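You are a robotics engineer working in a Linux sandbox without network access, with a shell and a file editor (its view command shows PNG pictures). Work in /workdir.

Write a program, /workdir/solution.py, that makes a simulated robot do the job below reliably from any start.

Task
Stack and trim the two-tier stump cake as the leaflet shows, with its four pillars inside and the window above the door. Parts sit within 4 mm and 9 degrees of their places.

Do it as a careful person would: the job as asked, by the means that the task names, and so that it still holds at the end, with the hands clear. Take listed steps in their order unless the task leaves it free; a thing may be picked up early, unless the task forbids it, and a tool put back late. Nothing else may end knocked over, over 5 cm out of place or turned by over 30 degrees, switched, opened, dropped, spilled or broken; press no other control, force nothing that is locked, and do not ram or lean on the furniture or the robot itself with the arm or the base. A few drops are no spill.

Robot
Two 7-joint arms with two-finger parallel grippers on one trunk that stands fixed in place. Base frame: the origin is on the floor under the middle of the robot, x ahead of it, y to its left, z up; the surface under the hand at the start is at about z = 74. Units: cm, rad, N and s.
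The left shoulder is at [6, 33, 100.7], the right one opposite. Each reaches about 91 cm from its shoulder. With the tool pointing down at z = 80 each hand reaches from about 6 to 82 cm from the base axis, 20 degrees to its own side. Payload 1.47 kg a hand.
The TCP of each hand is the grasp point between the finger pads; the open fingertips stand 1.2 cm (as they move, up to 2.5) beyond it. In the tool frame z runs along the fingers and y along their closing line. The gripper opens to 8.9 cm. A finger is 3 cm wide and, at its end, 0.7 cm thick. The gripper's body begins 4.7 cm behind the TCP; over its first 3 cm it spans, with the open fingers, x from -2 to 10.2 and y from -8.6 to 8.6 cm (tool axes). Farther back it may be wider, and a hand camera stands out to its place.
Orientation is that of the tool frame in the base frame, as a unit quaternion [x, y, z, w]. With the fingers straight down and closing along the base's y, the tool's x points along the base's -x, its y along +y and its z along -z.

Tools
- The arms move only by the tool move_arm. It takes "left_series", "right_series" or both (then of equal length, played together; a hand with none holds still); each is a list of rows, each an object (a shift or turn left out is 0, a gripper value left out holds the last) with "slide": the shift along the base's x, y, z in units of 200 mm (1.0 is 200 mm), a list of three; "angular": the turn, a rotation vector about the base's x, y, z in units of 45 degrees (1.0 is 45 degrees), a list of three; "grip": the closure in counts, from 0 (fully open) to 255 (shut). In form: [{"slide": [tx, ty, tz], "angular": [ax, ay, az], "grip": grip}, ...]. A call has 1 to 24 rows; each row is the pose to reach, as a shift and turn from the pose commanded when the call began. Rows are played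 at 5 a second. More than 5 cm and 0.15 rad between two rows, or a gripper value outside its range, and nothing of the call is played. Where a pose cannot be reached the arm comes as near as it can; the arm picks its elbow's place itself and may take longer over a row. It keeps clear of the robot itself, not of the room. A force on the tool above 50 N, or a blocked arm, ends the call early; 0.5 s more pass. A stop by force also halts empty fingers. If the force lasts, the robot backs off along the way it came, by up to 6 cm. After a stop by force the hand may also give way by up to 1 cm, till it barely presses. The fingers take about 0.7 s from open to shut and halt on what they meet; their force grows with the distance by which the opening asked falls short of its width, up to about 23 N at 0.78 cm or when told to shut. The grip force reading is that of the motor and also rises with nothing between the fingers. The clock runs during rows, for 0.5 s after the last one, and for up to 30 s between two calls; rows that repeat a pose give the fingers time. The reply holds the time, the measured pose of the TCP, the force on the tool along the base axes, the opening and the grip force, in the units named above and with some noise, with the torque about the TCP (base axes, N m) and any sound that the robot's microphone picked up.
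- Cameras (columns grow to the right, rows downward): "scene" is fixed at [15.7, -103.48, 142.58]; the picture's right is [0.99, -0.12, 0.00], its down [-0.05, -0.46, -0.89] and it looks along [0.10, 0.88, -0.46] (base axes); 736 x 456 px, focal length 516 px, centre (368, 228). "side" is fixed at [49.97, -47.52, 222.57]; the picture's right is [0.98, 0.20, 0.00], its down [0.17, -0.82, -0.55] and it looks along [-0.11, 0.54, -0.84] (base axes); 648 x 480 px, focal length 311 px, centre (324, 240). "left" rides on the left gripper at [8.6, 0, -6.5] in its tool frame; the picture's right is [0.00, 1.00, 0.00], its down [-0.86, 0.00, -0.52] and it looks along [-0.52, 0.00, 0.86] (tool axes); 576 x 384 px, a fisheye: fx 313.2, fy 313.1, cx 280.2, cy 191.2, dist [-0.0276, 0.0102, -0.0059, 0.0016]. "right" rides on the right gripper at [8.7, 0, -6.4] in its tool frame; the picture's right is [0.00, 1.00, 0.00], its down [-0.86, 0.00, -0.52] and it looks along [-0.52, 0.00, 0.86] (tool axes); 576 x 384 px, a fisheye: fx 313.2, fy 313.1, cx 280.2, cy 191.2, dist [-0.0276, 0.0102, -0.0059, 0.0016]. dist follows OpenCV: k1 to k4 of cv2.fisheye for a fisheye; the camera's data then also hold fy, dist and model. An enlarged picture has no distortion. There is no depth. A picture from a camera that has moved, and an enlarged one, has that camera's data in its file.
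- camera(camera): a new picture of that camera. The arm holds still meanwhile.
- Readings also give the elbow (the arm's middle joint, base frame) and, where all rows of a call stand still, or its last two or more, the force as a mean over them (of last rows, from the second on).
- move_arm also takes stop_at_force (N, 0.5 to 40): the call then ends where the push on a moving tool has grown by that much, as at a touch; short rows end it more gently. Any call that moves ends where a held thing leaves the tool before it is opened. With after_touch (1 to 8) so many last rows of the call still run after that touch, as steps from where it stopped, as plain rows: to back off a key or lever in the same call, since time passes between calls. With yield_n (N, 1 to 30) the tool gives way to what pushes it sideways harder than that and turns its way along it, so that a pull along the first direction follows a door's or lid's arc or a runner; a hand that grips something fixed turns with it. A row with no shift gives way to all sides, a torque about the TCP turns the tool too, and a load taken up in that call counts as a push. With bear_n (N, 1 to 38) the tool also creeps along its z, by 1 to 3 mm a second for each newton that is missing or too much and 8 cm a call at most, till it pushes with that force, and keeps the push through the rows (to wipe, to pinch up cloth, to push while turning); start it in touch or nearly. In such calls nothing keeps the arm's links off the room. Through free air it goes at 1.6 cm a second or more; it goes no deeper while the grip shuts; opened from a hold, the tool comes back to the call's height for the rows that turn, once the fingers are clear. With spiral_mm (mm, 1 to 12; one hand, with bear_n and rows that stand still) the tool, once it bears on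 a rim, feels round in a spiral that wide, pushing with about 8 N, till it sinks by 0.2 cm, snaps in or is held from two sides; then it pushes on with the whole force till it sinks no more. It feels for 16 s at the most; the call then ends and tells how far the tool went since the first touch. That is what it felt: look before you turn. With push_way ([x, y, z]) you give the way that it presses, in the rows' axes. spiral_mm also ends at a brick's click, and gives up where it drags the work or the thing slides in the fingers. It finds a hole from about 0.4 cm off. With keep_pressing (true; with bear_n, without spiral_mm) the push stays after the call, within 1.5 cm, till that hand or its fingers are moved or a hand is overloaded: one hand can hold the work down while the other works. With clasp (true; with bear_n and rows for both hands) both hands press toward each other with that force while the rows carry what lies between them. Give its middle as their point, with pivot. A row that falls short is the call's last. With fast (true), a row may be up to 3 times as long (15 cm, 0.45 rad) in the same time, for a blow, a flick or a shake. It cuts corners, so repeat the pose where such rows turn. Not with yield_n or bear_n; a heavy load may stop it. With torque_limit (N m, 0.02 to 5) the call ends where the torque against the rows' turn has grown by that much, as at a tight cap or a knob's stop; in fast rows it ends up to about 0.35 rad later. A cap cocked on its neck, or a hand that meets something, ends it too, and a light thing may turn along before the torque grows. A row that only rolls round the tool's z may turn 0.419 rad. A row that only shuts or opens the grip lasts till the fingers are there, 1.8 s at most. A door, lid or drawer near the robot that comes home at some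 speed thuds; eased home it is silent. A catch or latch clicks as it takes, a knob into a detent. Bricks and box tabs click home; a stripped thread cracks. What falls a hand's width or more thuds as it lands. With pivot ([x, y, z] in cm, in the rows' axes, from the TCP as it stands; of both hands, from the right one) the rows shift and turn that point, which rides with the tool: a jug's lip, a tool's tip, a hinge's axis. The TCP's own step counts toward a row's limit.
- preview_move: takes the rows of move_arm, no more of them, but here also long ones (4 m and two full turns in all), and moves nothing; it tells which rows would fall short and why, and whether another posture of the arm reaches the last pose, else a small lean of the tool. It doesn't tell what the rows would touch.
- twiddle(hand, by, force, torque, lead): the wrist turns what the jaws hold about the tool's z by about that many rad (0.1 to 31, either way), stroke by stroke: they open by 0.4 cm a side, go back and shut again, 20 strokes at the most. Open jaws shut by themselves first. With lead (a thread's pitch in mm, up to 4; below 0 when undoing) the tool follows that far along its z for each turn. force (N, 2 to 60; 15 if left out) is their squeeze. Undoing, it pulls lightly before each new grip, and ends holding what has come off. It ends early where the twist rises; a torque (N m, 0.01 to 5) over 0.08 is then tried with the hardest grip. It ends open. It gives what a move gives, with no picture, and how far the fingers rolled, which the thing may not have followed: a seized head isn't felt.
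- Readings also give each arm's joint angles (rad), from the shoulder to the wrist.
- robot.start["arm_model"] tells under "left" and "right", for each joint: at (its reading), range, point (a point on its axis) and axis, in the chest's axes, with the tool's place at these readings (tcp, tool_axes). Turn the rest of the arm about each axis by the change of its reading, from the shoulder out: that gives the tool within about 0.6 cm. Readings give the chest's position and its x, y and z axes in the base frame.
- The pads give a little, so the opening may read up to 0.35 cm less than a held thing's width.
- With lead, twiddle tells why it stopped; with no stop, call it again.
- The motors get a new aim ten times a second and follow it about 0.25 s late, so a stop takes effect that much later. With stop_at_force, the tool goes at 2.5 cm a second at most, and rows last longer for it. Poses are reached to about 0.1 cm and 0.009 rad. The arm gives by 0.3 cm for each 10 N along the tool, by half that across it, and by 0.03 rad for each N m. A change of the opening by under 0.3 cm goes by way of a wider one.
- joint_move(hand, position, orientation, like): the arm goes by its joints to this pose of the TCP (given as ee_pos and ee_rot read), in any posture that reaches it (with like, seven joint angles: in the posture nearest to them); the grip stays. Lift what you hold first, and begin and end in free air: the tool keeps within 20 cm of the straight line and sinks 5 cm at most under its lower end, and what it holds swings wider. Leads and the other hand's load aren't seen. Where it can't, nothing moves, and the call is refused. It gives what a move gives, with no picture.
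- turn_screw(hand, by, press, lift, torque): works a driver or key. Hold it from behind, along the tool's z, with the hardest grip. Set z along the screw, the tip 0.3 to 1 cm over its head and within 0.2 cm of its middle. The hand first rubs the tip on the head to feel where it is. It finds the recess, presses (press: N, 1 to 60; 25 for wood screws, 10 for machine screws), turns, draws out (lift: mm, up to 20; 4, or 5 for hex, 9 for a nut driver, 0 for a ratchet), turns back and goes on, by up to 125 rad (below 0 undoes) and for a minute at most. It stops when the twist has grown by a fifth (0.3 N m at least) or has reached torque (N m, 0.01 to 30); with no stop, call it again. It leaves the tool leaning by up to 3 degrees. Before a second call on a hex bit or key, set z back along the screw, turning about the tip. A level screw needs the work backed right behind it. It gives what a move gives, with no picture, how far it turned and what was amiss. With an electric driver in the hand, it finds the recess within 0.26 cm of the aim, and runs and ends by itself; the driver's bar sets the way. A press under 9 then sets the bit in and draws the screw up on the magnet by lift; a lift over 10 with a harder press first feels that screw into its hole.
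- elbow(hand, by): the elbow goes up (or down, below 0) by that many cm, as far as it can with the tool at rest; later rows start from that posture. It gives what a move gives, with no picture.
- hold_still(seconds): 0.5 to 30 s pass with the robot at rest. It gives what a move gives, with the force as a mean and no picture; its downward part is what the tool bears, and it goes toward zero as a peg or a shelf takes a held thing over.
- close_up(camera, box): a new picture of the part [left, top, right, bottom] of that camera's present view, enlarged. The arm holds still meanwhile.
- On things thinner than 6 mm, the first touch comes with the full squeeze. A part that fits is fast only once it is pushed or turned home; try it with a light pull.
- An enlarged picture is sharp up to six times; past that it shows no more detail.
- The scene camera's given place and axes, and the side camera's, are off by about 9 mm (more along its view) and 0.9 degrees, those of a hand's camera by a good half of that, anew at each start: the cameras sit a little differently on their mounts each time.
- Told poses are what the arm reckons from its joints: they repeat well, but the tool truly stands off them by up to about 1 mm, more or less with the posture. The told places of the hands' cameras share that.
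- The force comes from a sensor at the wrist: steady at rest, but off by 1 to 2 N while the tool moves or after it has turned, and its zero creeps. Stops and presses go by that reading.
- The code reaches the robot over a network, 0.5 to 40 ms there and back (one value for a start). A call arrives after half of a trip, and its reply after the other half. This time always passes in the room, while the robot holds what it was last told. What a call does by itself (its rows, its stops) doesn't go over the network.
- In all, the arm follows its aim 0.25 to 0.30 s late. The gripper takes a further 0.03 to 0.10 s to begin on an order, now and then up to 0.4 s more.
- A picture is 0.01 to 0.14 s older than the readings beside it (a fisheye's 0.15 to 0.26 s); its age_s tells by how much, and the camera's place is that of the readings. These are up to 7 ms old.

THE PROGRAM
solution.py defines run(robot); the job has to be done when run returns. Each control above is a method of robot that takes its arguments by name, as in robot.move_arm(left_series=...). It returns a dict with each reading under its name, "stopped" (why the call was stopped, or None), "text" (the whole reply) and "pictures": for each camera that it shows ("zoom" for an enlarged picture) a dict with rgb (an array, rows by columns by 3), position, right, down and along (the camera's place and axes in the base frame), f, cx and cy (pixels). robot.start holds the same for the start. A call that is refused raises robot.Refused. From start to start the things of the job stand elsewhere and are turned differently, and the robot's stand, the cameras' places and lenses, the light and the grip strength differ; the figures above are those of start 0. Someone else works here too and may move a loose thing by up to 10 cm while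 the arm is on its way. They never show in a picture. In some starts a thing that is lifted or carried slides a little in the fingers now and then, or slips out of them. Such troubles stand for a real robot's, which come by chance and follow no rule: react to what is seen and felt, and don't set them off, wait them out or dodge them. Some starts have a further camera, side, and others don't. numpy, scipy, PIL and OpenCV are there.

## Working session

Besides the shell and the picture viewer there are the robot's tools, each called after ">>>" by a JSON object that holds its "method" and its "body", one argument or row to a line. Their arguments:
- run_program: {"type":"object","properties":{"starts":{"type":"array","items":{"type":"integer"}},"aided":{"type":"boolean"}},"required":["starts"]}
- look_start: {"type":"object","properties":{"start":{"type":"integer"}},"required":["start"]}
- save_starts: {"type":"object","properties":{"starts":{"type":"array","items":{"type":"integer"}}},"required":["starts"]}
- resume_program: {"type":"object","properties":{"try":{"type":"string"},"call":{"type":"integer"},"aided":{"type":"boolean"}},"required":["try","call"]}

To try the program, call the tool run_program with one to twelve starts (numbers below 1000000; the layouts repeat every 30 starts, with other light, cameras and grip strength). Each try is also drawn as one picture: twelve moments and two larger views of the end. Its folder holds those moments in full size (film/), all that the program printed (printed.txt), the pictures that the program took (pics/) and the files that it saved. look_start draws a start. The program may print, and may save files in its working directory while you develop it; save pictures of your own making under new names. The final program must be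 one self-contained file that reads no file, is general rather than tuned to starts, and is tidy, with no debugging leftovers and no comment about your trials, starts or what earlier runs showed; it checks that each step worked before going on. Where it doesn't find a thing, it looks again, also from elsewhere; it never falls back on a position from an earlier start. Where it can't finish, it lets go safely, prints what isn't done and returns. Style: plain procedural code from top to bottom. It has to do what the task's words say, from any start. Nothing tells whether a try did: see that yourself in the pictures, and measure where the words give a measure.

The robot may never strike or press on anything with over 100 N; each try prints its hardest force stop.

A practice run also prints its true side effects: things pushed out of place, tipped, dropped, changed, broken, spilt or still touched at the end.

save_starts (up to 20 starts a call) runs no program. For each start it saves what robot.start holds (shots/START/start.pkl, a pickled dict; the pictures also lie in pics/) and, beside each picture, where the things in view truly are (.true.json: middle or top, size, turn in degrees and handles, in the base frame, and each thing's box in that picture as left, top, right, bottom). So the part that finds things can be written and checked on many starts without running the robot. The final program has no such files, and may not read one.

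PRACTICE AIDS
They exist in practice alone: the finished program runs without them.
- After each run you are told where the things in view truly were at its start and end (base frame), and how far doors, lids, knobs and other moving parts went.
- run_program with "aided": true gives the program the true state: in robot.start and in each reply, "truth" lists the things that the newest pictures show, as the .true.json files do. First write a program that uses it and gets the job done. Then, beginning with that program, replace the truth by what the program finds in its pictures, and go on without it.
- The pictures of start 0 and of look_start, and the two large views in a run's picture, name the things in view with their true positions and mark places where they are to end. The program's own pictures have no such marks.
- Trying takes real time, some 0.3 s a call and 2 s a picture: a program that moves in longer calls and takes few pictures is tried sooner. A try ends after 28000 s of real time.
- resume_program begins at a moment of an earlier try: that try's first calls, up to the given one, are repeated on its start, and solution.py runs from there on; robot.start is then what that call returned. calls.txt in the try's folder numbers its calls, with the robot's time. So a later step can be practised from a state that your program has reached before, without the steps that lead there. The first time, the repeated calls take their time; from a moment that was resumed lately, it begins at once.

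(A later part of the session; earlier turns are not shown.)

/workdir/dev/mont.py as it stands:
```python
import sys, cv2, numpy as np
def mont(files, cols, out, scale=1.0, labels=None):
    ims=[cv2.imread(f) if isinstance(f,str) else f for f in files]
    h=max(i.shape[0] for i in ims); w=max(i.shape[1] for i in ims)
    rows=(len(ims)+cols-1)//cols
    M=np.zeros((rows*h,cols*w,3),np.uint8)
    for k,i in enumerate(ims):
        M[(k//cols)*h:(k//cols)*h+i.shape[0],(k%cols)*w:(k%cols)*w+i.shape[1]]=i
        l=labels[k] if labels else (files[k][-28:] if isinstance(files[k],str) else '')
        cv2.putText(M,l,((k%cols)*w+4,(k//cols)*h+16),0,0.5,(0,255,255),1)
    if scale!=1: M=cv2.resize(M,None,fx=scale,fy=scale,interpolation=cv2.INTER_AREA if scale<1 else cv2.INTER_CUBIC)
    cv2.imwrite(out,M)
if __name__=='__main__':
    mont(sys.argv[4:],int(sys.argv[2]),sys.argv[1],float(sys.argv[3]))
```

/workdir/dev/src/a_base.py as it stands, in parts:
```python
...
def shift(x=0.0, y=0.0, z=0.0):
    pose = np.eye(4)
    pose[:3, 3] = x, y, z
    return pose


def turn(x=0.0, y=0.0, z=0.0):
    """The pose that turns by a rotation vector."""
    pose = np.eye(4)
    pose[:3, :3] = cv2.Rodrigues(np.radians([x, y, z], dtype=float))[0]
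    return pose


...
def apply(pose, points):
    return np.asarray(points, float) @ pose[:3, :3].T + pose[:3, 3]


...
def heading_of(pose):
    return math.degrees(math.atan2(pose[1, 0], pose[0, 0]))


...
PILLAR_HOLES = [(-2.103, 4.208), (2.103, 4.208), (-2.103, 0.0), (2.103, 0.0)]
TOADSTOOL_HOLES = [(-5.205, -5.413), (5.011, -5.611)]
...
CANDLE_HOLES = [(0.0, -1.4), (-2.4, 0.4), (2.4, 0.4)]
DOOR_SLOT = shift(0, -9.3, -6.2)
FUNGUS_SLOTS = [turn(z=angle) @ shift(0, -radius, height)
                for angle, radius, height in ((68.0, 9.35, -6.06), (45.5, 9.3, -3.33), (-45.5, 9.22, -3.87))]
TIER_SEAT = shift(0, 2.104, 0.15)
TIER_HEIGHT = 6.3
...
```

View /workdir/pics/m1.png

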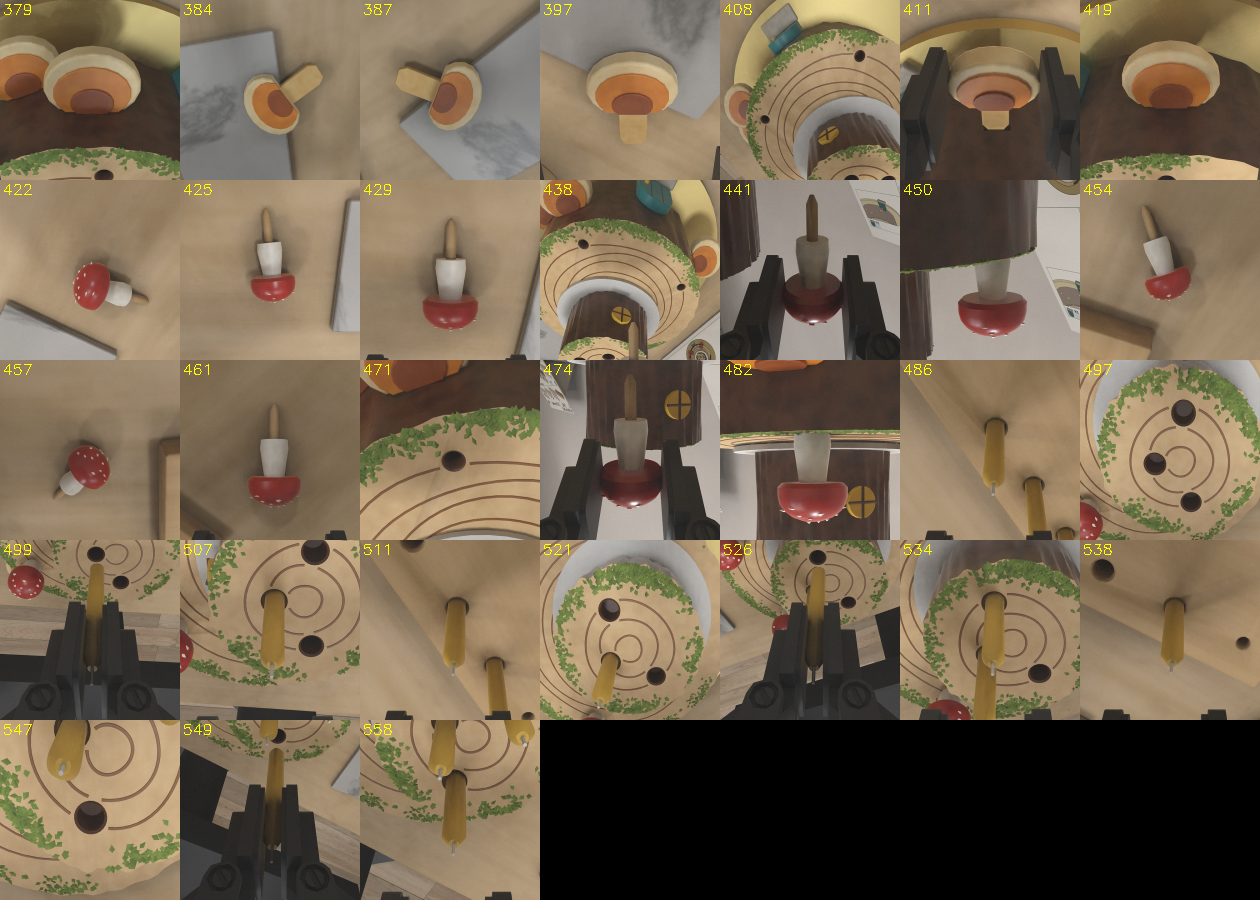

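```bash
cd /workdir/dev; cat > meas.py <<'E'
# meas.py FILE : lines "start | cake x y yaw | P x y z ... | T x y z yaw | C .. | M .. | F x y z yaw .. | D x y z yaw"
from dl import *
MID={'door':(0,0,-.1),'fungus':(0,-.125,.15),'toadstool':(0,0,.92),'pillar':(0,0,4.575),'tier':(0,0,2.65),'candle':(0,0,3.75)}
seats=[("pillar",shift(x,y,-9.0)) for x,y in PILLAR_HOLES]+[("tier",TIER_SEAT),("door",DOOR_SLOT@shift(z=-.1))]+[("fungus",s) for s in FUNGUS_SLOTS]+[("toadstool",shift(x,y)) for x,y in TOADSTOOL_HOLES]+[("candle",TIER_SEAT@shift(x,y,TIER_HEIGHT-2)) for x,y in CANDLE_HOLES]
K=dict(P='pillar',T='tier',C='candle',M='toadstool',F='fungus',D='door')
for line in open(sys.argv[1]):
    parts=[p.split() for p in line.split('|')]; x,y,yaw=map(float,parts[1]); cake=shift(x,y,84.2)@turn(z=yaw)@shift(y=-0.1)
    out=[];n=0;wa=0
    for p in parts[2:]:
        kind=K[p[0]]; v=np.array(p[1:],float).reshape(-1,4 if p[0] in 'TFD' else 3); worst=0
        for r in v:
            P=min((cake@s for k,s in seats if k==kind),key=lambda P:norm(apply(P,MID[kind])-r[:3])); n+=1
            worst=max(worst,norm(apply(P,MID[kind])-r[:3]))
            if len(r)>3: wa=max(wa,abs((r[3]-heading_of(P)+180)%360-180))
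        out.append('%s %.2f'%(p[0],worst))
    print(parts[0][0],n,' '.join(out),'yaw %.1f'%wa)
E
cat > e046.txt <<'E'
200|57.5 9.5 -91|P 61.6 11.5 79.8 61.7 7.4 79.8 57.4 11.6 79.8 57.3 7.4 79.8|T 59.5 9.4 87 -90|C 58.1 9.4 92.4 60 11.8 92.4 60 7.1 92.4|M 51.8 4.6 85.1 52.1 14.8 85.1|F 53.9 .7 78.2 -23 50.8 16.2 80.4 -135 50.6 2.9 81 -45|D 48.2 9.5 77.8 -91
201|52.1 -4 -95|P 56.4 -2.2 79.8 56.1 -6.5 79.8 52.2 -1.8 79.8 51.9 -6.1 79.8|T 54.2 -4.2 87 -95|C 52.7 -4 92.4 54.7 -1.7 92.4 54.4 -6.5 92.4|M 47.1 1.5 85.1 46.1 -8.6 85.1|F 44.9 -10.3 81 -50 47.8 -12.5 78.2 -27 46 3.3 80.4 -140|D 42.8 -3.3 77.8 -95
202|57.6 5.7 -90|P 61.7 7.9 79.8 61.7 3.6 79.8 57.5 7.9 79.8 57.4 3.7 79.8|T 59.6 5.7 87 -91|C 58.3 5.8 92.4 60.1 8.2 92.4 60 3.4 92.4|M 52.2 11 85.1 51.9 .7 85.1|F 50.9 -.9 81 -45 53.9 -3 78.2 -23 51 12.5 80.4 -136|D 48.3 5.8 77.8 -90
203|54.8 -.1 -94|P 59.1 1.7 79.8 58.7 -2.5 79.8 54.9 2.1 79.8 54.6 -2.2 79.8|T 56.8 -.3 87 -95|C 55.5 -.1 92.4 57.4 2 92.4 57 -2.7 92.4|M 48.7 -4.7 85.1 49.6 5.5 85.1|F 48.6 7.1 80.4 -139 50.5 -8.6 78.2 -27 47.6 -6.3 81 -49|D 45.5 .6 77.8 -94
204|60.8 -5.6 -88|P 60.8 -7.8 79.8 64.8 -3.3 79.8 65 -7.6 79.8 60.6 -3.5 79.8|T 62.9 -5.6 87 -86|C 61.5 -5.7 92.4 63.1 -3.1 92.4 63.5 -7.9 92.4|M 55.1 -.7 85.1 55.3 -10.9 85.1|F 53.8 .9 80.4 -133 57.6 -14.6 78.2 -20 54.4 -12.7 81 -43|D 51.5 -6.1 77.8 -88
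205|62.7 10.2 -97|P 67.1 11.8 79.8 66.6 7.7 79.8 62.9 12.3 79.8 62.5 8.2 79.8|T 64.7 10 87 -97|C 63.4 10.2 92.4 65.4 12.3 92.4 64.8 7.6 92.4|M 57.9 16.1 85.1 56.5 5.9 85.1|F 55.2 4.4 81 -52 58.1 2 78.2 -29 56.9 17.8 80.4 -142|D 53.4 11.4 77.8 -97
206|43.8 -8 -2|P 41.9 -3.8 79.8 46 -3.9 79.8 41.7 -8 79.8 45.9 -8.1 79.8|T 43.9 -6 87 -2|C 43.9 -7.4 92.4 41.5 -5.5 92.4 46.3 -5.7 92.4|M 38.5 -13.4 85.1 48.6 -13.9 85.1|F 52.5 -11.9 78.2 66 36.9 -14.5 80.4 -47 50.4 -14.9 81 43|D 43.5 -17.3 77.8 -1
207|50 6.4 -89|P 54 8.6 79.8 54.1 4.4 79.8 49.8 8.5 79.8 50 4.2 79.8|T 52 6.4 87 -89|C 50.6 6.4 92.4 52.4 8.8 92.4 52.5 4 92.4|M 44.4 11.6 85.1 44.3 1.3 85.1|F 43.2 13 80.4 -134 46.5 -2.5 78.2 -22 43.3 -.4 81 -44|D 40.7 6.2 77.8 -89
208|56.8 -8.8 -85|P 60.7 -6.4 79.8 61 -10.5 79.8 56.5 -6.8 79.8 56.9 -10.9 79.8|T 58.8 -8.6 87 -84|C 57.4 -8.8 92.4 59 -6.2 92.4 59.4 -11 92.4|M 51.4 -14.2 85.1 50.9 -4 85.1|F 54 -17.8 78.2 -18 50.6 -16 81 -40 49.4 -2.7 80.4 -130|D 47.5 -9.5 77.8 -85
209|46.4 -9.8 -84|P 50.2 -7.4 79.8 50.6 -11.6 79.8 46.1 -7.7 79.8 46.4 -11.9 79.8|T 48.3 -9.6 87 -85|C 47 -9.8 92.4 48.6 -7.2 92.4 48.9 -11.9 92.4|M 40.3 -5.2 85.1 41.1 -15.3 85.1|F 43.7 -18.9 78.2 -17 40.4 -17.2 81 -39 39 -3.8 80.4 -129|D 37.1 -10.8 77.8 -84
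210|54.8 4.3 -176|P 57.2 .3 79.8 53 0 79.8 56.9 4.5 79.8 52.7 4.2 79.8|T 55 2.2 87 -176|C 55 3.6 92.4 57.5 1.9 92.4 52.7 1.6 92.4|M 49.4 9.7 85.1 59.5 10.2 85.1|F 45.8 7.2 78.2 -108 47.6 10.5 81 -131|D 54.1 13.6 77.8 -176
211|46.5 -5 -92|P 50.6 -3 79.8 50.5 -7.3 79.8 46.5 -2.9 79.8 46.3 -7.1 79.8|T 48.5 -5.1 87 -92|C 47 -5.1 92.4 48.9 -2.8 92.4 48.8 -7.5 92.4|M 40.6 -9.7 85.1 41.1 .4 85.1|F 39.5 -11.5 81 -47 40 2 80.4 -137 42.5 -13.7 78.2 -25|D 37.1 -4.7 77.8 -92
E
python meas.py e046.txt
```

```text
200 14 P 0.15 T 0.07 C 0.14 M 0.10 F 0.24 D 0.19 yaw 1.5
201 14 P 0.11 T 0.11 C 0.15 M 0.17 F 0.20 D 0.14 yaw 0.5
202 14 P 0.15 T 0.00 C 0.14 M 0.15 F 0.16 D 0.14 yaw 1.0
203 14 P 0.11 T 0.06 C 0.13 M 0.07 F 0.12 D 0.09 yaw 1.0
204 14 P 0.10 T 0.12 C 0.21 M 0.11 F 0.19 D 0.20 yaw 2.0
205 14 P 0.17 T 0.05 C 0.12 M 0.08 F 0.19 D 0.06 yaw 0.5
206 14 P 0.09 T 0.03 C 0.08 M 0.12 F 0.12 D 0.10 yaw 1.0
207 14 P 0.12 T 0.04 C 0.07 M 0.09 F 0.12 D 0.10 yaw 1.0
208 14 P 0.09 T 0.03 C 0.05 M 0.17 F 0.21 D 0.14 yaw 1.0
209 14 P 0.18 T 0.09 C 0.15 M 0.17 F 0.14 D 0.05 yaw 1.0
210 13 P 0.06 T 0.12 C 0.22 M 0.12 F 0.16 D 0.09 yaw 0.5
211 14 P 0.09 T 0.03 C 0.14 M 0.11 F 0.16 D 0.03 yaw 1.0
```

>>> {"method": "run_program", "body": {
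  "starts": [212,213,214,215,216,217,218,219,220]
}}

```text
start 212: the program ran to its end; ended at 853 s after 524 calls; force stops 0; side effects: none; picture: runs/047_start212/film.png
truly, at the start (base frame, cm): large stump tier middle [59.9, 4.0, 79.1], turned -91.0 degrees; cake pillar middle [64.4, 40.1, 79.1], turned -93.0 degrees; cake pillar middle [64.2, 34.9, 79.1], turned -93.0 degrees; cake pillar middle [63.9, 29.7, 79.1], turned -93.0 degrees; cake pillar middle [63.7, 24.5, 79.1], turned -93.0 degrees; small stump tier middle [65.3, -22.0, 80.6], turned -69.0 degrees; beeswax candle middle [58.6, 35.6, 78.2], turned -93.0 degrees; beeswax candle middle [58.4, 31.6, 78.2], turned -93.0 degrees; beeswax candle middle [58.2, 27.6, 78.2], turned -93.0 degrees; marzipan toadstool middle [47.6, 29.8, 75.8], turned 166.0 degrees; marzipan toadstool middle [71.5, 33.8, 75.0], turned 11.0 degrees; marzipan shelf fungus middle [46.7, -36.9, 75.2], turned 96.0 degrees; marzipan shelf fungus middle [47.5, -29.6, 75.7], turned -110.0 degrees; marzipan shelf fungus middle [59.1, -36.5, 75.3], turned 47.0 degrees; marzipan fairy door middle [40.2, 13.2, 76.6], turned 60.0 degrees; pastry ring middle [65.3, -22.0, 76.0], turned -69.0 degrees
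truly, at the end (base frame, cm): large stump tier middle [59.9, 4.0, 79.1], turned -91.0 degrees; cake pillar middle [64.0, 6.0, 79.8], turned -32.0 degrees; cake pillar middle [64.0, 1.9, 79.8], turned -42.0 degrees; cake pillar middle [59.7, 6.1, 79.8], turned -116.0 degrees; cake pillar middle [59.8, 1.8, 79.8], turned -105.0 degrees; small stump tier middle [61.9, 3.9, 87.0], turned -91.0 degrees; beeswax candle middle [60.5, 4.0, 92.4], turned -31.0 degrees; beeswax candle middle [62.3, 6.3, 92.4], turned 45.0 degrees; beeswax candle middle [62.3, 1.5, 92.4], turned -61.0 degrees; marzipan toadstool middle [54.1, -1.1, 85.1], turned 149.0 degrees; marzipan toadstool middle [54.5, 9.2, 85.1], turned 22.0 degrees; marzipan shelf fungus middle [53.3, 10.8, 80.4], turned -136.0 degrees; marzipan shelf fungus middle [53.2, -2.8, 81.0], turned -46.0 degrees; marzipan fairy door middle [50.6, 4.1, 77.8], turned -90.0 degrees; marble door board middle [46.8, 33.8, 74.4], turned -70.0 degrees
The cake is stacked and trimmed.

start 213: the program ran to its end; ended at 1001 s after 587 calls; force stops 0; side effects: none; picture: runs/047_start213/film.png
truly, at the start (base frame, cm): large stump tier middle [52.7, -10.0, 79.1], turned -90.0 degrees; cake pillar middle [61.8, 27.5, 79.1], turned -84.0 degrees; cake pillar middle [62.4, 22.4, 79.1], turned -84.0 degrees; cake pillar middle [63.0, 17.2, 79.1], turned -84.0 degrees; cake pillar middle [63.5, 12.0, 79.1], turned -84.0 degrees; small stump tier middle [61.5, -38.8, 80.6], turned -97.0 degrees; beeswax candle middle [56.8, 22.1, 78.2], turned -84.0 degrees; beeswax candle middle [57.2, 18.1, 78.2], turned -84.0 degrees; beeswax candle middle [57.7, 14.2, 78.2], turned -84.0 degrees; marzipan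 toadstool middle [63.1, 6.1, 75.0], turned 100.0 degrees; marzipan toadstool middle [43.8, 24.6, 75.5], turned 91.0 degrees; marzipan shelf fungus middle [33.6, -28.0, 74.7], turned -105.0 degrees; marzipan shelf fungus middle [44.4, -28.2, 75.5], turned 168.0 degrees; marzipan shelf fungus middle [46.9, -58.7, 74.7], turned -165.0 degrees; marzipan fairy door middle [38.5, 21.7, 77.4], turned 26.0 degrees; marble marzipan board middle [42.2, -38.5, 74.4], turned -90.0 degrees
truly, at the end (base frame, cm): large stump tier middle [52.7, -10.0, 79.1], turned -90.0 degrees; cake pillar middle [56.8, -7.9, 79.8], turned -6.0 degrees; cake pillar middle [56.8, -12.1, 79.8], turned -29.0 degrees; cake pillar middle [52.6, -7.9, 79.8], turned -149.0 degrees; cake pillar middle [52.6, -12.1, 79.8], turned -10.0 degrees; small stump tier middle [54.7, -9.9, 87.0], turned -91.0 degrees; beeswax candle middle [53.4, -9.8, 92.4], turned -44.0 degrees; beeswax candle middle [55.2, -7.5, 92.4], turned -89.0 degrees; beeswax candle middle [55.1, -12.3, 92.4], turned 0.0 degrees; marzipan toadstool middle [46.9, -15.0, 85.1], turned 122.0 degrees; marzipan toadstool middle [47.2, -4.8, 85.1], turned 123.0 degrees; marzipan shelf fungus middle [46.0, -3.2, 80.4], turned -135.0 degrees; marzipan shelf fungus middle [49.0, -18.7, 78.2], turned -22.0 degrees; marzipan shelf fungus middle [45.9, -16.7, 81.0], turned -45.0 degrees; marzipan fairy door middle [43.4, -9.9, 77.8], turned -89.0 degrees; marble marzipan board middle [42.2, -38.5, 74.4], turned -90.0 degrees
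The cake is stacked and trimmed.

start 214: the program ran to its end; ended at 904 s after 545 calls; force stops 0; side effects: none; picture: runs/047_start214/film.png
truly, at the start (base frame, cm): large stump tier middle [52.0, -0.1, 79.1], turned -89.0 degrees; cake pillar middle [63.2, 40.9, 79.1], turned -88.0 degrees; cake pillar middle [63.4, 35.7, 79.1], turned -88.0 degrees; cake pillar middle [63.6, 30.5, 79.1], turned -88.0 degrees; cake pillar middle [63.8, 25.3, 79.1], turned -88.0 degrees; small stump tier middle [61.6, -31.9, 80.6], turned -111.0 degrees; beeswax candle middle [57.8, 35.9, 78.2], turned -88.0 degrees; beeswax candle middle [57.9, 31.9, 78.2], turned -88.0 degrees; beeswax candle middle [58.1, 27.9, 78.2], turned -88.0 degrees; marzipan toadstool middle [35.6, 28.8, 75.0], turned 47.0 degrees; marzipan toadstool middle [49.1, 18.5, 75.0], turned 178.0 degrees; marzipan shelf fungus middle [33.0, -9.4, 74.7], turned 39.0 degrees; marzipan shelf fungus middle [58.1, -17.8, 74.7], turned -90.0 degrees; marzipan shelf fungus middle [47.9, -45.7, 74.7], turned 179.0 degrees; marzipan fairy door middle [47.7, 37.6, 76.6], turned -144.0 degrees; marble door board middle [43.8, 27.4, 74.4], turned -115.0 degrees
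truly, at the end (base frame, cm): large stump tier middle [52.0, -0.1, 79.1], turned -89.0 degrees; cake pillar middle [51.9, 2.1, 79.8], turned -148.0 degrees; cake pillar middle [52.0, -2.2, 79.8], turned 90.0 degrees; small stump tier middle [54.1, 0.0, 87.0], turned -89.0 degrees; beeswax candle middle [52.7, 0.0, 92.4], turned -43.0 degrees; beeswax candle middle [54.5, 2.4, 92.4], turned -89.0 degrees; beeswax candle middle [54.5, -2.3, 92.4], turned 1.0 degrees; marzipan toadstool middle [46.3, -5.2, 85.1], turned 110.0 degrees; marzipan toadstool middle [46.4, 4.9, 85.1], turned 107.0 degrees; marzipan shelf fungus middle [45.3, 6.6, 80.4], turned -134.0 degrees; marzipan shelf fungus middle [45.4, -6.9, 81.0], turned -44.0 degrees; marzipan shelf fungus middle [48.4, -8.9, 78.2], turned -22.0 degrees; marzipan fairy door middle [42.7, -0.3, 77.8], turned -89.0 degrees; marble marzipan board middle [42.2, -28.5, 74.4], turned -90.0 degrees
The cake is stacked and trimmed.

start 215: the program ran to its end; ended at 947 s after 572 calls; force stops 0; side effects: none; picture: runs/047_start215/film.png
truly, at the start (base frame, cm): large stump tier middle [52.5, 11.1, 79.1], turned -92.0 degrees; cake pillar middle [63.9, 45.7, 79.1], turned -96.0 degrees; cake pillar middle [63.3, 40.5, 79.1], turned -96.0 degrees; cake pillar middle [62.8, 35.3, 79.1], turned -96.0 degrees; cake pillar middle [62.3, 30.1, 79.1], turned -96.0 degrees; small stump tier middle [60.8, -17.6, 80.6], turned -96.0 degrees; beeswax candle middle [57.8, 41.4, 78.2], turned -96.0 degrees; beeswax candle middle [57.4, 37.5, 78.2], turned -96.0 degrees; beeswax candle middle [57.0, 33.5, 78.2], turned -96.0 degrees; marzipan toadstool middle [47.7, 55.4, 75.0], turned -46.0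 degrees; marzipan toadstool middle [44.4, 36.1, 75.8], turned -17.0 degrees; marzipan shelf fungus middle [35.5, -6.8, 75.1], turned 100.0 degrees; marzipan shelf fungus middle [34.5, -21.2, 75.2], turned 177.0 degrees; marzipan shelf fungus middle [61.6, -29.9, 74.7], turned -78.0 degrees; marzipan fairy door middle [37.9, 42.5, 75.9], turned 37.0 degrees; marble door board middle [43.1, 33.1, 74.4], turned -108.0 degrees
truly, at the end (base frame, cm): large stump tier middle [52.5, 11.1, 79.1], turned -92.0 degrees; cake pillar middle [56.6, 13.0, 79.8], turned -136.0 degrees; cake pillar middle [56.5, 8.9, 79.8], turned -92.0 degrees; cake pillar middle [52.4, 13.2, 79.8], turned -92.0 degrees; cake pillar middle [52.3, 9.1, 79.8], turned -17.0 degrees; small stump tier middle [54.5, 11.0, 87.0], turned -92.0 degrees; beeswax candle middle [53.1, 11.0, 92.4], turned -61.0 degrees; beeswax candle middle [55.1, 13.4, 92.4], turned 89.0 degrees; beeswax candle middle [54.9, 8.5, 92.4], turned -2.0 degrees; marzipan toadstool middle [46.6, 6.2, 85.1], turned 105.0 degrees; marzipan toadstool middle [47.2, 16.5, 85.1], turned 62.0 degrees; marzipan shelf fungus middle [48.6, 2.4, 78.2], turned -24.0 degrees; marzipan shelf fungus middle [45.6, 4.5, 81.0], turned -47.0 degrees; marzipan shelf fungus middle [46.0, 18.0, 80.4], turned -137.0 degrees; marzipan fairy door middle [43.2, 11.4, 77.8], turned -92.0 degrees; marble door board middle [43.1, 33.1, 74.4], turned -108.0 degrees
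The cake is stacked and trimmed.

start 216: the program ran to its end; ended at 974 s after 602 calls; force stops 0; side effects: none; picture: runs/047_start216/film.png
truly, at the start (base frame, cm): large stump tier middle [58.5, -3.9, 79.1], turned -90.0 degrees; cake pillar middle [65.5, 31.8, 79.1], turned -86.0 degrees; cake pillar middle [65.9, 26.6, 79.1], turned -86.0 degrees; cake pillar middle [66.3, 21.4, 79.1], turned -86.0 degrees; cake pillar middle [66.7, 16.3, 79.1], turned -86.0 degrees; small stump tier middle [59.6, -26.2, 80.6], turned -87.0 degrees; beeswax candle middle [60.3, 26.6, 78.2], turned -86.0 degrees; beeswax candle middle [60.6, 22.6, 78.2], turned -86.0 degrees; beeswax candle middle [60.9, 18.7, 78.2], turned -86.0 degrees; marzipan toadstool middle [46.9, 38.6, 75.0], turned -97.0 degrees; marzipan toadstool middle [38.9, 7.3, 75.0], turned 170.0 degrees; marzipan shelf fungus middle [39.0, -5.6, 74.7], turned -28.0 degrees; marzipan shelf fungus middle [39.8, -17.4, 74.7], turned -117.0 degrees; marzipan shelf fungus middle [51.0, -47.1, 75.5], turned -33.0 degrees; marzipan fairy door middle [45.4, 14.4, 76.6], turned 19.0 degrees; marble door board middle [48.2, 20.0, 74.4], turned -90.0 degrees
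truly, at the end (base frame, cm): large stump tier middle [58.5, -3.9, 79.1], turned -90.0 degrees; cake pillar middle [62.6, -1.9, 79.8], turned -62.0 degrees; cake pillar middle [58.3, -1.8, 79.8], turned -71.0 degrees; cake pillar middle [58.4, -6.0, 79.8], turned -46.0 degrees; small stump tier middle [60.5, -4.0, 87.0], turned -91.0 degrees; beeswax candle middle [59.1, -4.0, 92.4], turned -62.0 degrees; beeswax candle middle [60.9, -1.6, 92.4], turned 28.0 degrees; beeswax candle middle [60.9, -6.4, 92.4], turned -120.0 degrees; marzipan toadstool middle [52.9, 1.3, 85.1], turned 76.0 degrees; marzipan toadstool middle [52.7, -8.8, 85.1], turned 142.0 degrees; marzipan shelf fungus middle [51.7, -10.7, 81.0], turned -45.0 degrees; marzipan shelf fungus middle [51.7, 2.8, 80.4], turned -135.0 degrees; marzipan shelf fungus middle [54.7, -12.6, 78.2], turned -23.0 degrees; marzipan fairy door middle [49.2, -3.9, 77.8], turned -90.0 degrees; marble marzipan board middle [46.6, -36.3, 74.4], turned -87.0 degrees
The cake is stacked and trimmed.

start 217: the program ran to its end; ended at 959 s after 583 calls; force stops 0; side effects: none; picture: runs/047_start217/film.png
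truly, at the start (base frame, cm): large stump tier middle [51.8, 3.6, 79.1], turned -90.0 degrees; cake pillar middle [60.9, 38.8, 79.1], turned -93.0 degrees; cake pillar middle [60.6, 33.6, 79.1], turned -93.0 degrees; cake pillar middle [60.4, 28.4, 79.1], turned -93.0 degrees; cake pillar middle [60.1, 23.2, 79.1], turned -93.0 degrees; small stump tier middle [58.1, -26.0, 80.6], turned -66.0 degrees; beeswax candle middle [55.1, 34.3, 78.2], turned -93.0 degrees; beeswax candle middle [54.8, 30.3, 78.2], turned -93.0 degrees; beeswax candle middle [54.6, 26.3, 78.2], turned -93.0 degrees; marzipan toadstool middle [34.4, 17.8, 75.0], turned 164.0 degrees; marzipan toadstool middle [41.4, 20.7, 75.0], turned 105.0 degrees; marzipan shelf fungus middle [33.9, -36.5, 74.7], turned 41.0 degrees; marzipan shelf fungus middle [39.5, -25.1, 75.5], turned 74.0 degrees; marzipan shelf fungus middle [33.8, -13.2, 74.7], turned 89.0 degrees; marzipan fairy door middle [56.4, 48.5, 76.6], turned -69.0 degrees; pastry ring middle [58.1, -26.0, 76.0], turned -66.0 degrees
truly, at the end (base frame, cm): large stump tier middle [51.8, 3.6, 79.1], turned -90.0 degrees; cake pillar middle [55.9, 5.7, 79.8], turned -113.0 degrees; cake pillar middle [55.9, 1.5, 79.8], turned -82.0 degrees; cake pillar middle [51.7, 5.7, 79.8], turned -167.0 degrees; cake pillar middle [51.7, 1.6, 79.8], turned -174.0 degrees; small stump tier middle [53.8, 3.6, 87.0], turned -90.0 degrees; beeswax candle middle [52.4, 3.6, 92.4], turned -148.0 degrees; beeswax candle middle [54.2, 6.0, 92.4], turned -134.0 degrees; beeswax candle middle [54.2, 1.3, 92.4], turned 105.0 degrees; marzipan toadstool middle [46.1, -1.3, 85.1], turned 88.0 degrees; marzipan toadstool middle [46.4, 9.0, 85.1], turned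 1.0 degrees; marzipan shelf fungus middle [48.0, -5.1, 78.2], turned -23.0 degrees; marzipan shelf fungus middle [45.1, 10.4, 80.4], turned -135.0 degrees; marzipan shelf fungus middle [45.0, -3.0, 81.0], turned -45.0 degrees; marzipan fairy door middle [42.5, 3.7, 77.8], turned -91.0 degrees; marble door board middle [43.2, 30.0, 74.4], turned -90.0 degrees
The cake is stacked and trimmed.

start 218: the program ran to its end; ended at 857 s after 523 calls; force stops 0; side effects: none; picture: runs/047_start218/film.png
truly, at the start (base frame, cm): large stump tier middle [58.9, 6.7, 79.1], turned -91.0 degrees; cake pillar middle [67.3, 42.2, 79.1], turned -86.0 degrees; cake pillar middle [67.6, 37.0, 79.1], turned -86.0 degrees; cake pillar middle [67.9, 31.8, 79.1], turned -86.0 degrees; cake pillar middle [68.2, 26.6, 79.1], turned -86.0 degrees; small stump tier middle [63.2, -20.4, 80.6], turned -98.0 degrees; beeswax candle middle [62.0, 37.0, 78.2], turned -86.0 degrees; beeswax candle middle [62.2, 33.0, 78.2], turned -86.0 degrees; beeswax candle middle [62.5, 29.0, 78.2], turned -86.0 degrees; marzipan toadstool middle [48.6, 26.7, 75.8], turned -120.0 degrees; marzipan toadstool middle [40.7, 27.2, 75.3], turned -129.0 degrees; marzipan shelf fungus middle [39.1, -25.9, 74.7], turned -29.0 degrees; marzipan shelf fungus middle [43.2, -12.0, 75.5], turned 173.0 degrees; marzipan shelf fungus middle [50.2, -34.4, 75.5], turned -140.0 degrees; marzipan fairy door middle [45.3, 41.3, 76.6], turned 80.0 degrees; marble door board middle [48.6, 28.9, 74.4], turned -109.0 degrees
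truly, at the end (base frame, cm): large stump tier middle [58.9, 6.7, 79.1], turned -91.0 degrees; cake pillar middle [63.1, 8.8, 79.8], turned -112.0 degrees; cake pillar middle [63.1, 4.5, 79.8], turned 79.0 degrees; cake pillar middle [58.9, 8.8, 79.8], turned -16.0 degrees; cake pillar middle [58.8, 4.6, 79.8], turned -133.0 degrees; small stump tier middle [60.9, 6.7, 87.0], turned -91.0 degrees; beeswax candle middle [59.6, 6.6, 92.4], turned -47.0 degrees; beeswax candle middle [61.4, 9.0, 92.4], turned 90.0 degrees; beeswax candle middle [61.3, 4.2, 92.4], turned 152.0 degrees; marzipan toadstool middle [53.1, 1.8, 85.1], turned 165.0 degrees; marzipan toadstool middle [53.6, 11.9, 85.1], turned 122.0 degrees; marzipan shelf fungus middle [52.3, 13.5, 80.4], turned -136.0 degrees; marzipan shelf fungus middle [52.0, 0.1, 81.0], turned -46.0 degrees; marzipan shelf fungus middle [55.1, -2.0, 78.2], turned -24.0 degrees; marzipan fairy door middle [49.6, 6.9, 77.8], turned -91.0 degrees
The cake is stacked and trimmed.

start 219: the program ran to its end; ended at 805 s after 489 calls; force stops 0; side effects: none; picture: runs/047_start219/film.png
truly, at the start (base frame, cm): large stump tier middle [59.0, 9.9, 79.1], turned -96.0 degrees; cake pillar middle [63.5, 50.8, 79.1], turned -86.0 degrees; cake pillar middle [63.9, 45.6, 79.1], turned -86.0 degrees; cake pillar middle [64.2, 40.4, 79.1], turned -86.0 degrees; cake pillar middle [64.6, 35.2, 79.1], turned -86.0 degrees; small stump tier middle [60.0, -20.3, 80.6], turned -72.0 degrees; beeswax candle middle [58.2, 45.6, 78.2], turned -86.0 degrees; beeswax candle middle [58.5, 41.6, 78.2], turned -86.0 degrees; beeswax candle middle [58.8, 37.6, 78.2], turned -86.0 degrees; marzipan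 toadstool middle [70.3, 27.4, 75.0], turned 94.0 degrees; marzipan toadstool middle [75.0, 43.0, 75.0], turned -108.0 degrees; marzipan shelf fungus middle [46.1, -38.3, 74.7], turned -41.0 degrees; marzipan shelf fungus middle [38.8, 4.9, 74.7], turned -88.0 degrees; marzipan shelf fungus middle [57.3, -36.9, 74.7], turned 178.0 degrees; marzipan fairy door middle [39.7, 15.9, 76.6], turned -176.0 degrees; marble marzipan board middle [47.2, -18.5, 74.4], turned -90.0 degrees
truly, at the end (base frame, cm): large stump tier middle [59.0, 9.9, 79.1], turned -96.0 degrees; cake pillar middle [63.3, 11.5, 79.8], turned -140.0 degrees; cake pillar middle [62.9, 7.4, 79.8], turned -111.0 degrees; cake pillar middle [59.1, 11.9, 79.8], turned -96.0 degrees; cake pillar middle [58.6, 7.8, 79.8], turned -95.0 degrees; small stump tier middle [61.0, 9.7, 87.0], turned -97.0 degrees; beeswax candle middle [59.6, 9.8, 92.4], turned -126.0 degrees; beeswax candle middle [61.6, 12.0, 92.4], turned -142.0 degrees; beeswax candle middle [61.1, 7.2, 92.4], turned -67.0 degrees; marzipan toadstool middle [52.8, 5.5, 85.1], turned 67.0 degrees; marzipan toadstool middle [54.0, 15.7, 85.1], turned 24.0 degrees; marzipan shelf fungus middle [51.6, 3.8, 81.0], turned -51.0 degrees; marzipan shelf fungus middle [52.9, 17.2, 80.4], turned -141.0 degrees; marzipan shelf fungus middle [54.5, 1.5, 78.2], turned -28.0 degrees; marzipan fairy door middle [49.6, 10.9, 77.8], turned -95.0 degrees; marble door board middle [48.2, 35.0, 74.4], turned -90.0 degrees
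The cake is stacked and trimmed.

start 220: the program ran to its end; ended at 772 s after 498 calls; force stops 0; side effects: none; picture: runs/047_start220/film.png
truly, at the start (base frame, cm): large stump tier middle [47.4, 4.5, 79.1], turned -89.0 degrees; cake pillar middle [53.2, 41.8, 79.1], turned -84.0 degrees; cake pillar middle [53.8, 36.7, 79.1], turned -84.0 degrees; cake pillar middle [54.3, 31.5, 79.1], turned -84.0 degrees; cake pillar middle [54.8, 26.3, 79.1], turned -84.0 degrees; small stump tier middle [53.9, -18.8, 80.6], turned -77.0 degrees; beeswax candle middle [48.1, 36.5, 78.2], turned -84.0 degrees; beeswax candle middle [48.5, 32.5, 78.2], turned -84.0 degrees; beeswax candle middle [48.9, 28.5, 78.2], turned -84.0 degrees; marzipan toadstool middle [33.9, 42.1, 75.0], turned -129.0 degrees; marzipan toadstool middle [62.6, 34.9, 75.0], turned -163.0 degrees; marzipan shelf fungus middle [29.0, -0.1, 74.7], turned 27.0 degrees; marzipan shelf fungus middle [29.4, -12.0, 75.1], turned -166.0 degrees; marzipan shelf fungus middle [36.3, -29.6, 75.5], turned 44.0 degrees; marzipan fairy door middle [32.4, 22.6, 76.6], turned 85.0 degrees; stump cake leaflet middle [73.4, 5.5, 87.3], turned -88.0 degrees
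truly, at the end (base frame, cm): large stump tier middle [47.4, 4.5, 79.1], turned -89.0 degrees; cake pillar middle [51.4, 6.7, 79.8], turned -135.0 degrees; cake pillar middle [51.5, 2.4, 79.8], turned -109.0 degrees; cake pillar middle [47.2, 6.6, 79.8], turned -109.0 degrees; cake pillar middle [47.3, 2.4, 79.8], turned -130.0 degrees; small stump tier middle [49.4, 4.5, 87.0], turned -89.0 degrees; beeswax candle middle [48.0, 4.4, 92.4], turned -119.0 degrees; beeswax candle middle [49.8, 6.8, 92.4], turned -119.0 degrees; beeswax candle middle [49.9, 2.0, 92.4], turned -13.0 degrees; marzipan toadstool middle [41.7, -0.6, 85.1], turned 91.0 degrees; marzipan toadstool middle [41.7, 9.6, 85.1], turned -14.0 degrees; marzipan shelf fungus middle [40.8, -2.4, 81.0], turned -44.0 degrees; marzipan shelf fungus middle [40.5, 11.1, 80.4], turned -134.0 degrees; marzipan shelf fungus middle [44.0, -4.4, 78.2], turned -21.0 degrees; marzipan fairy door middle [38.0, 4.2, 77.8], turned -88.0 degrees; marble door board middle [38.2, 30.0, 74.4], turned -90.0 degrees
The cake is stacked and trimmed.
```

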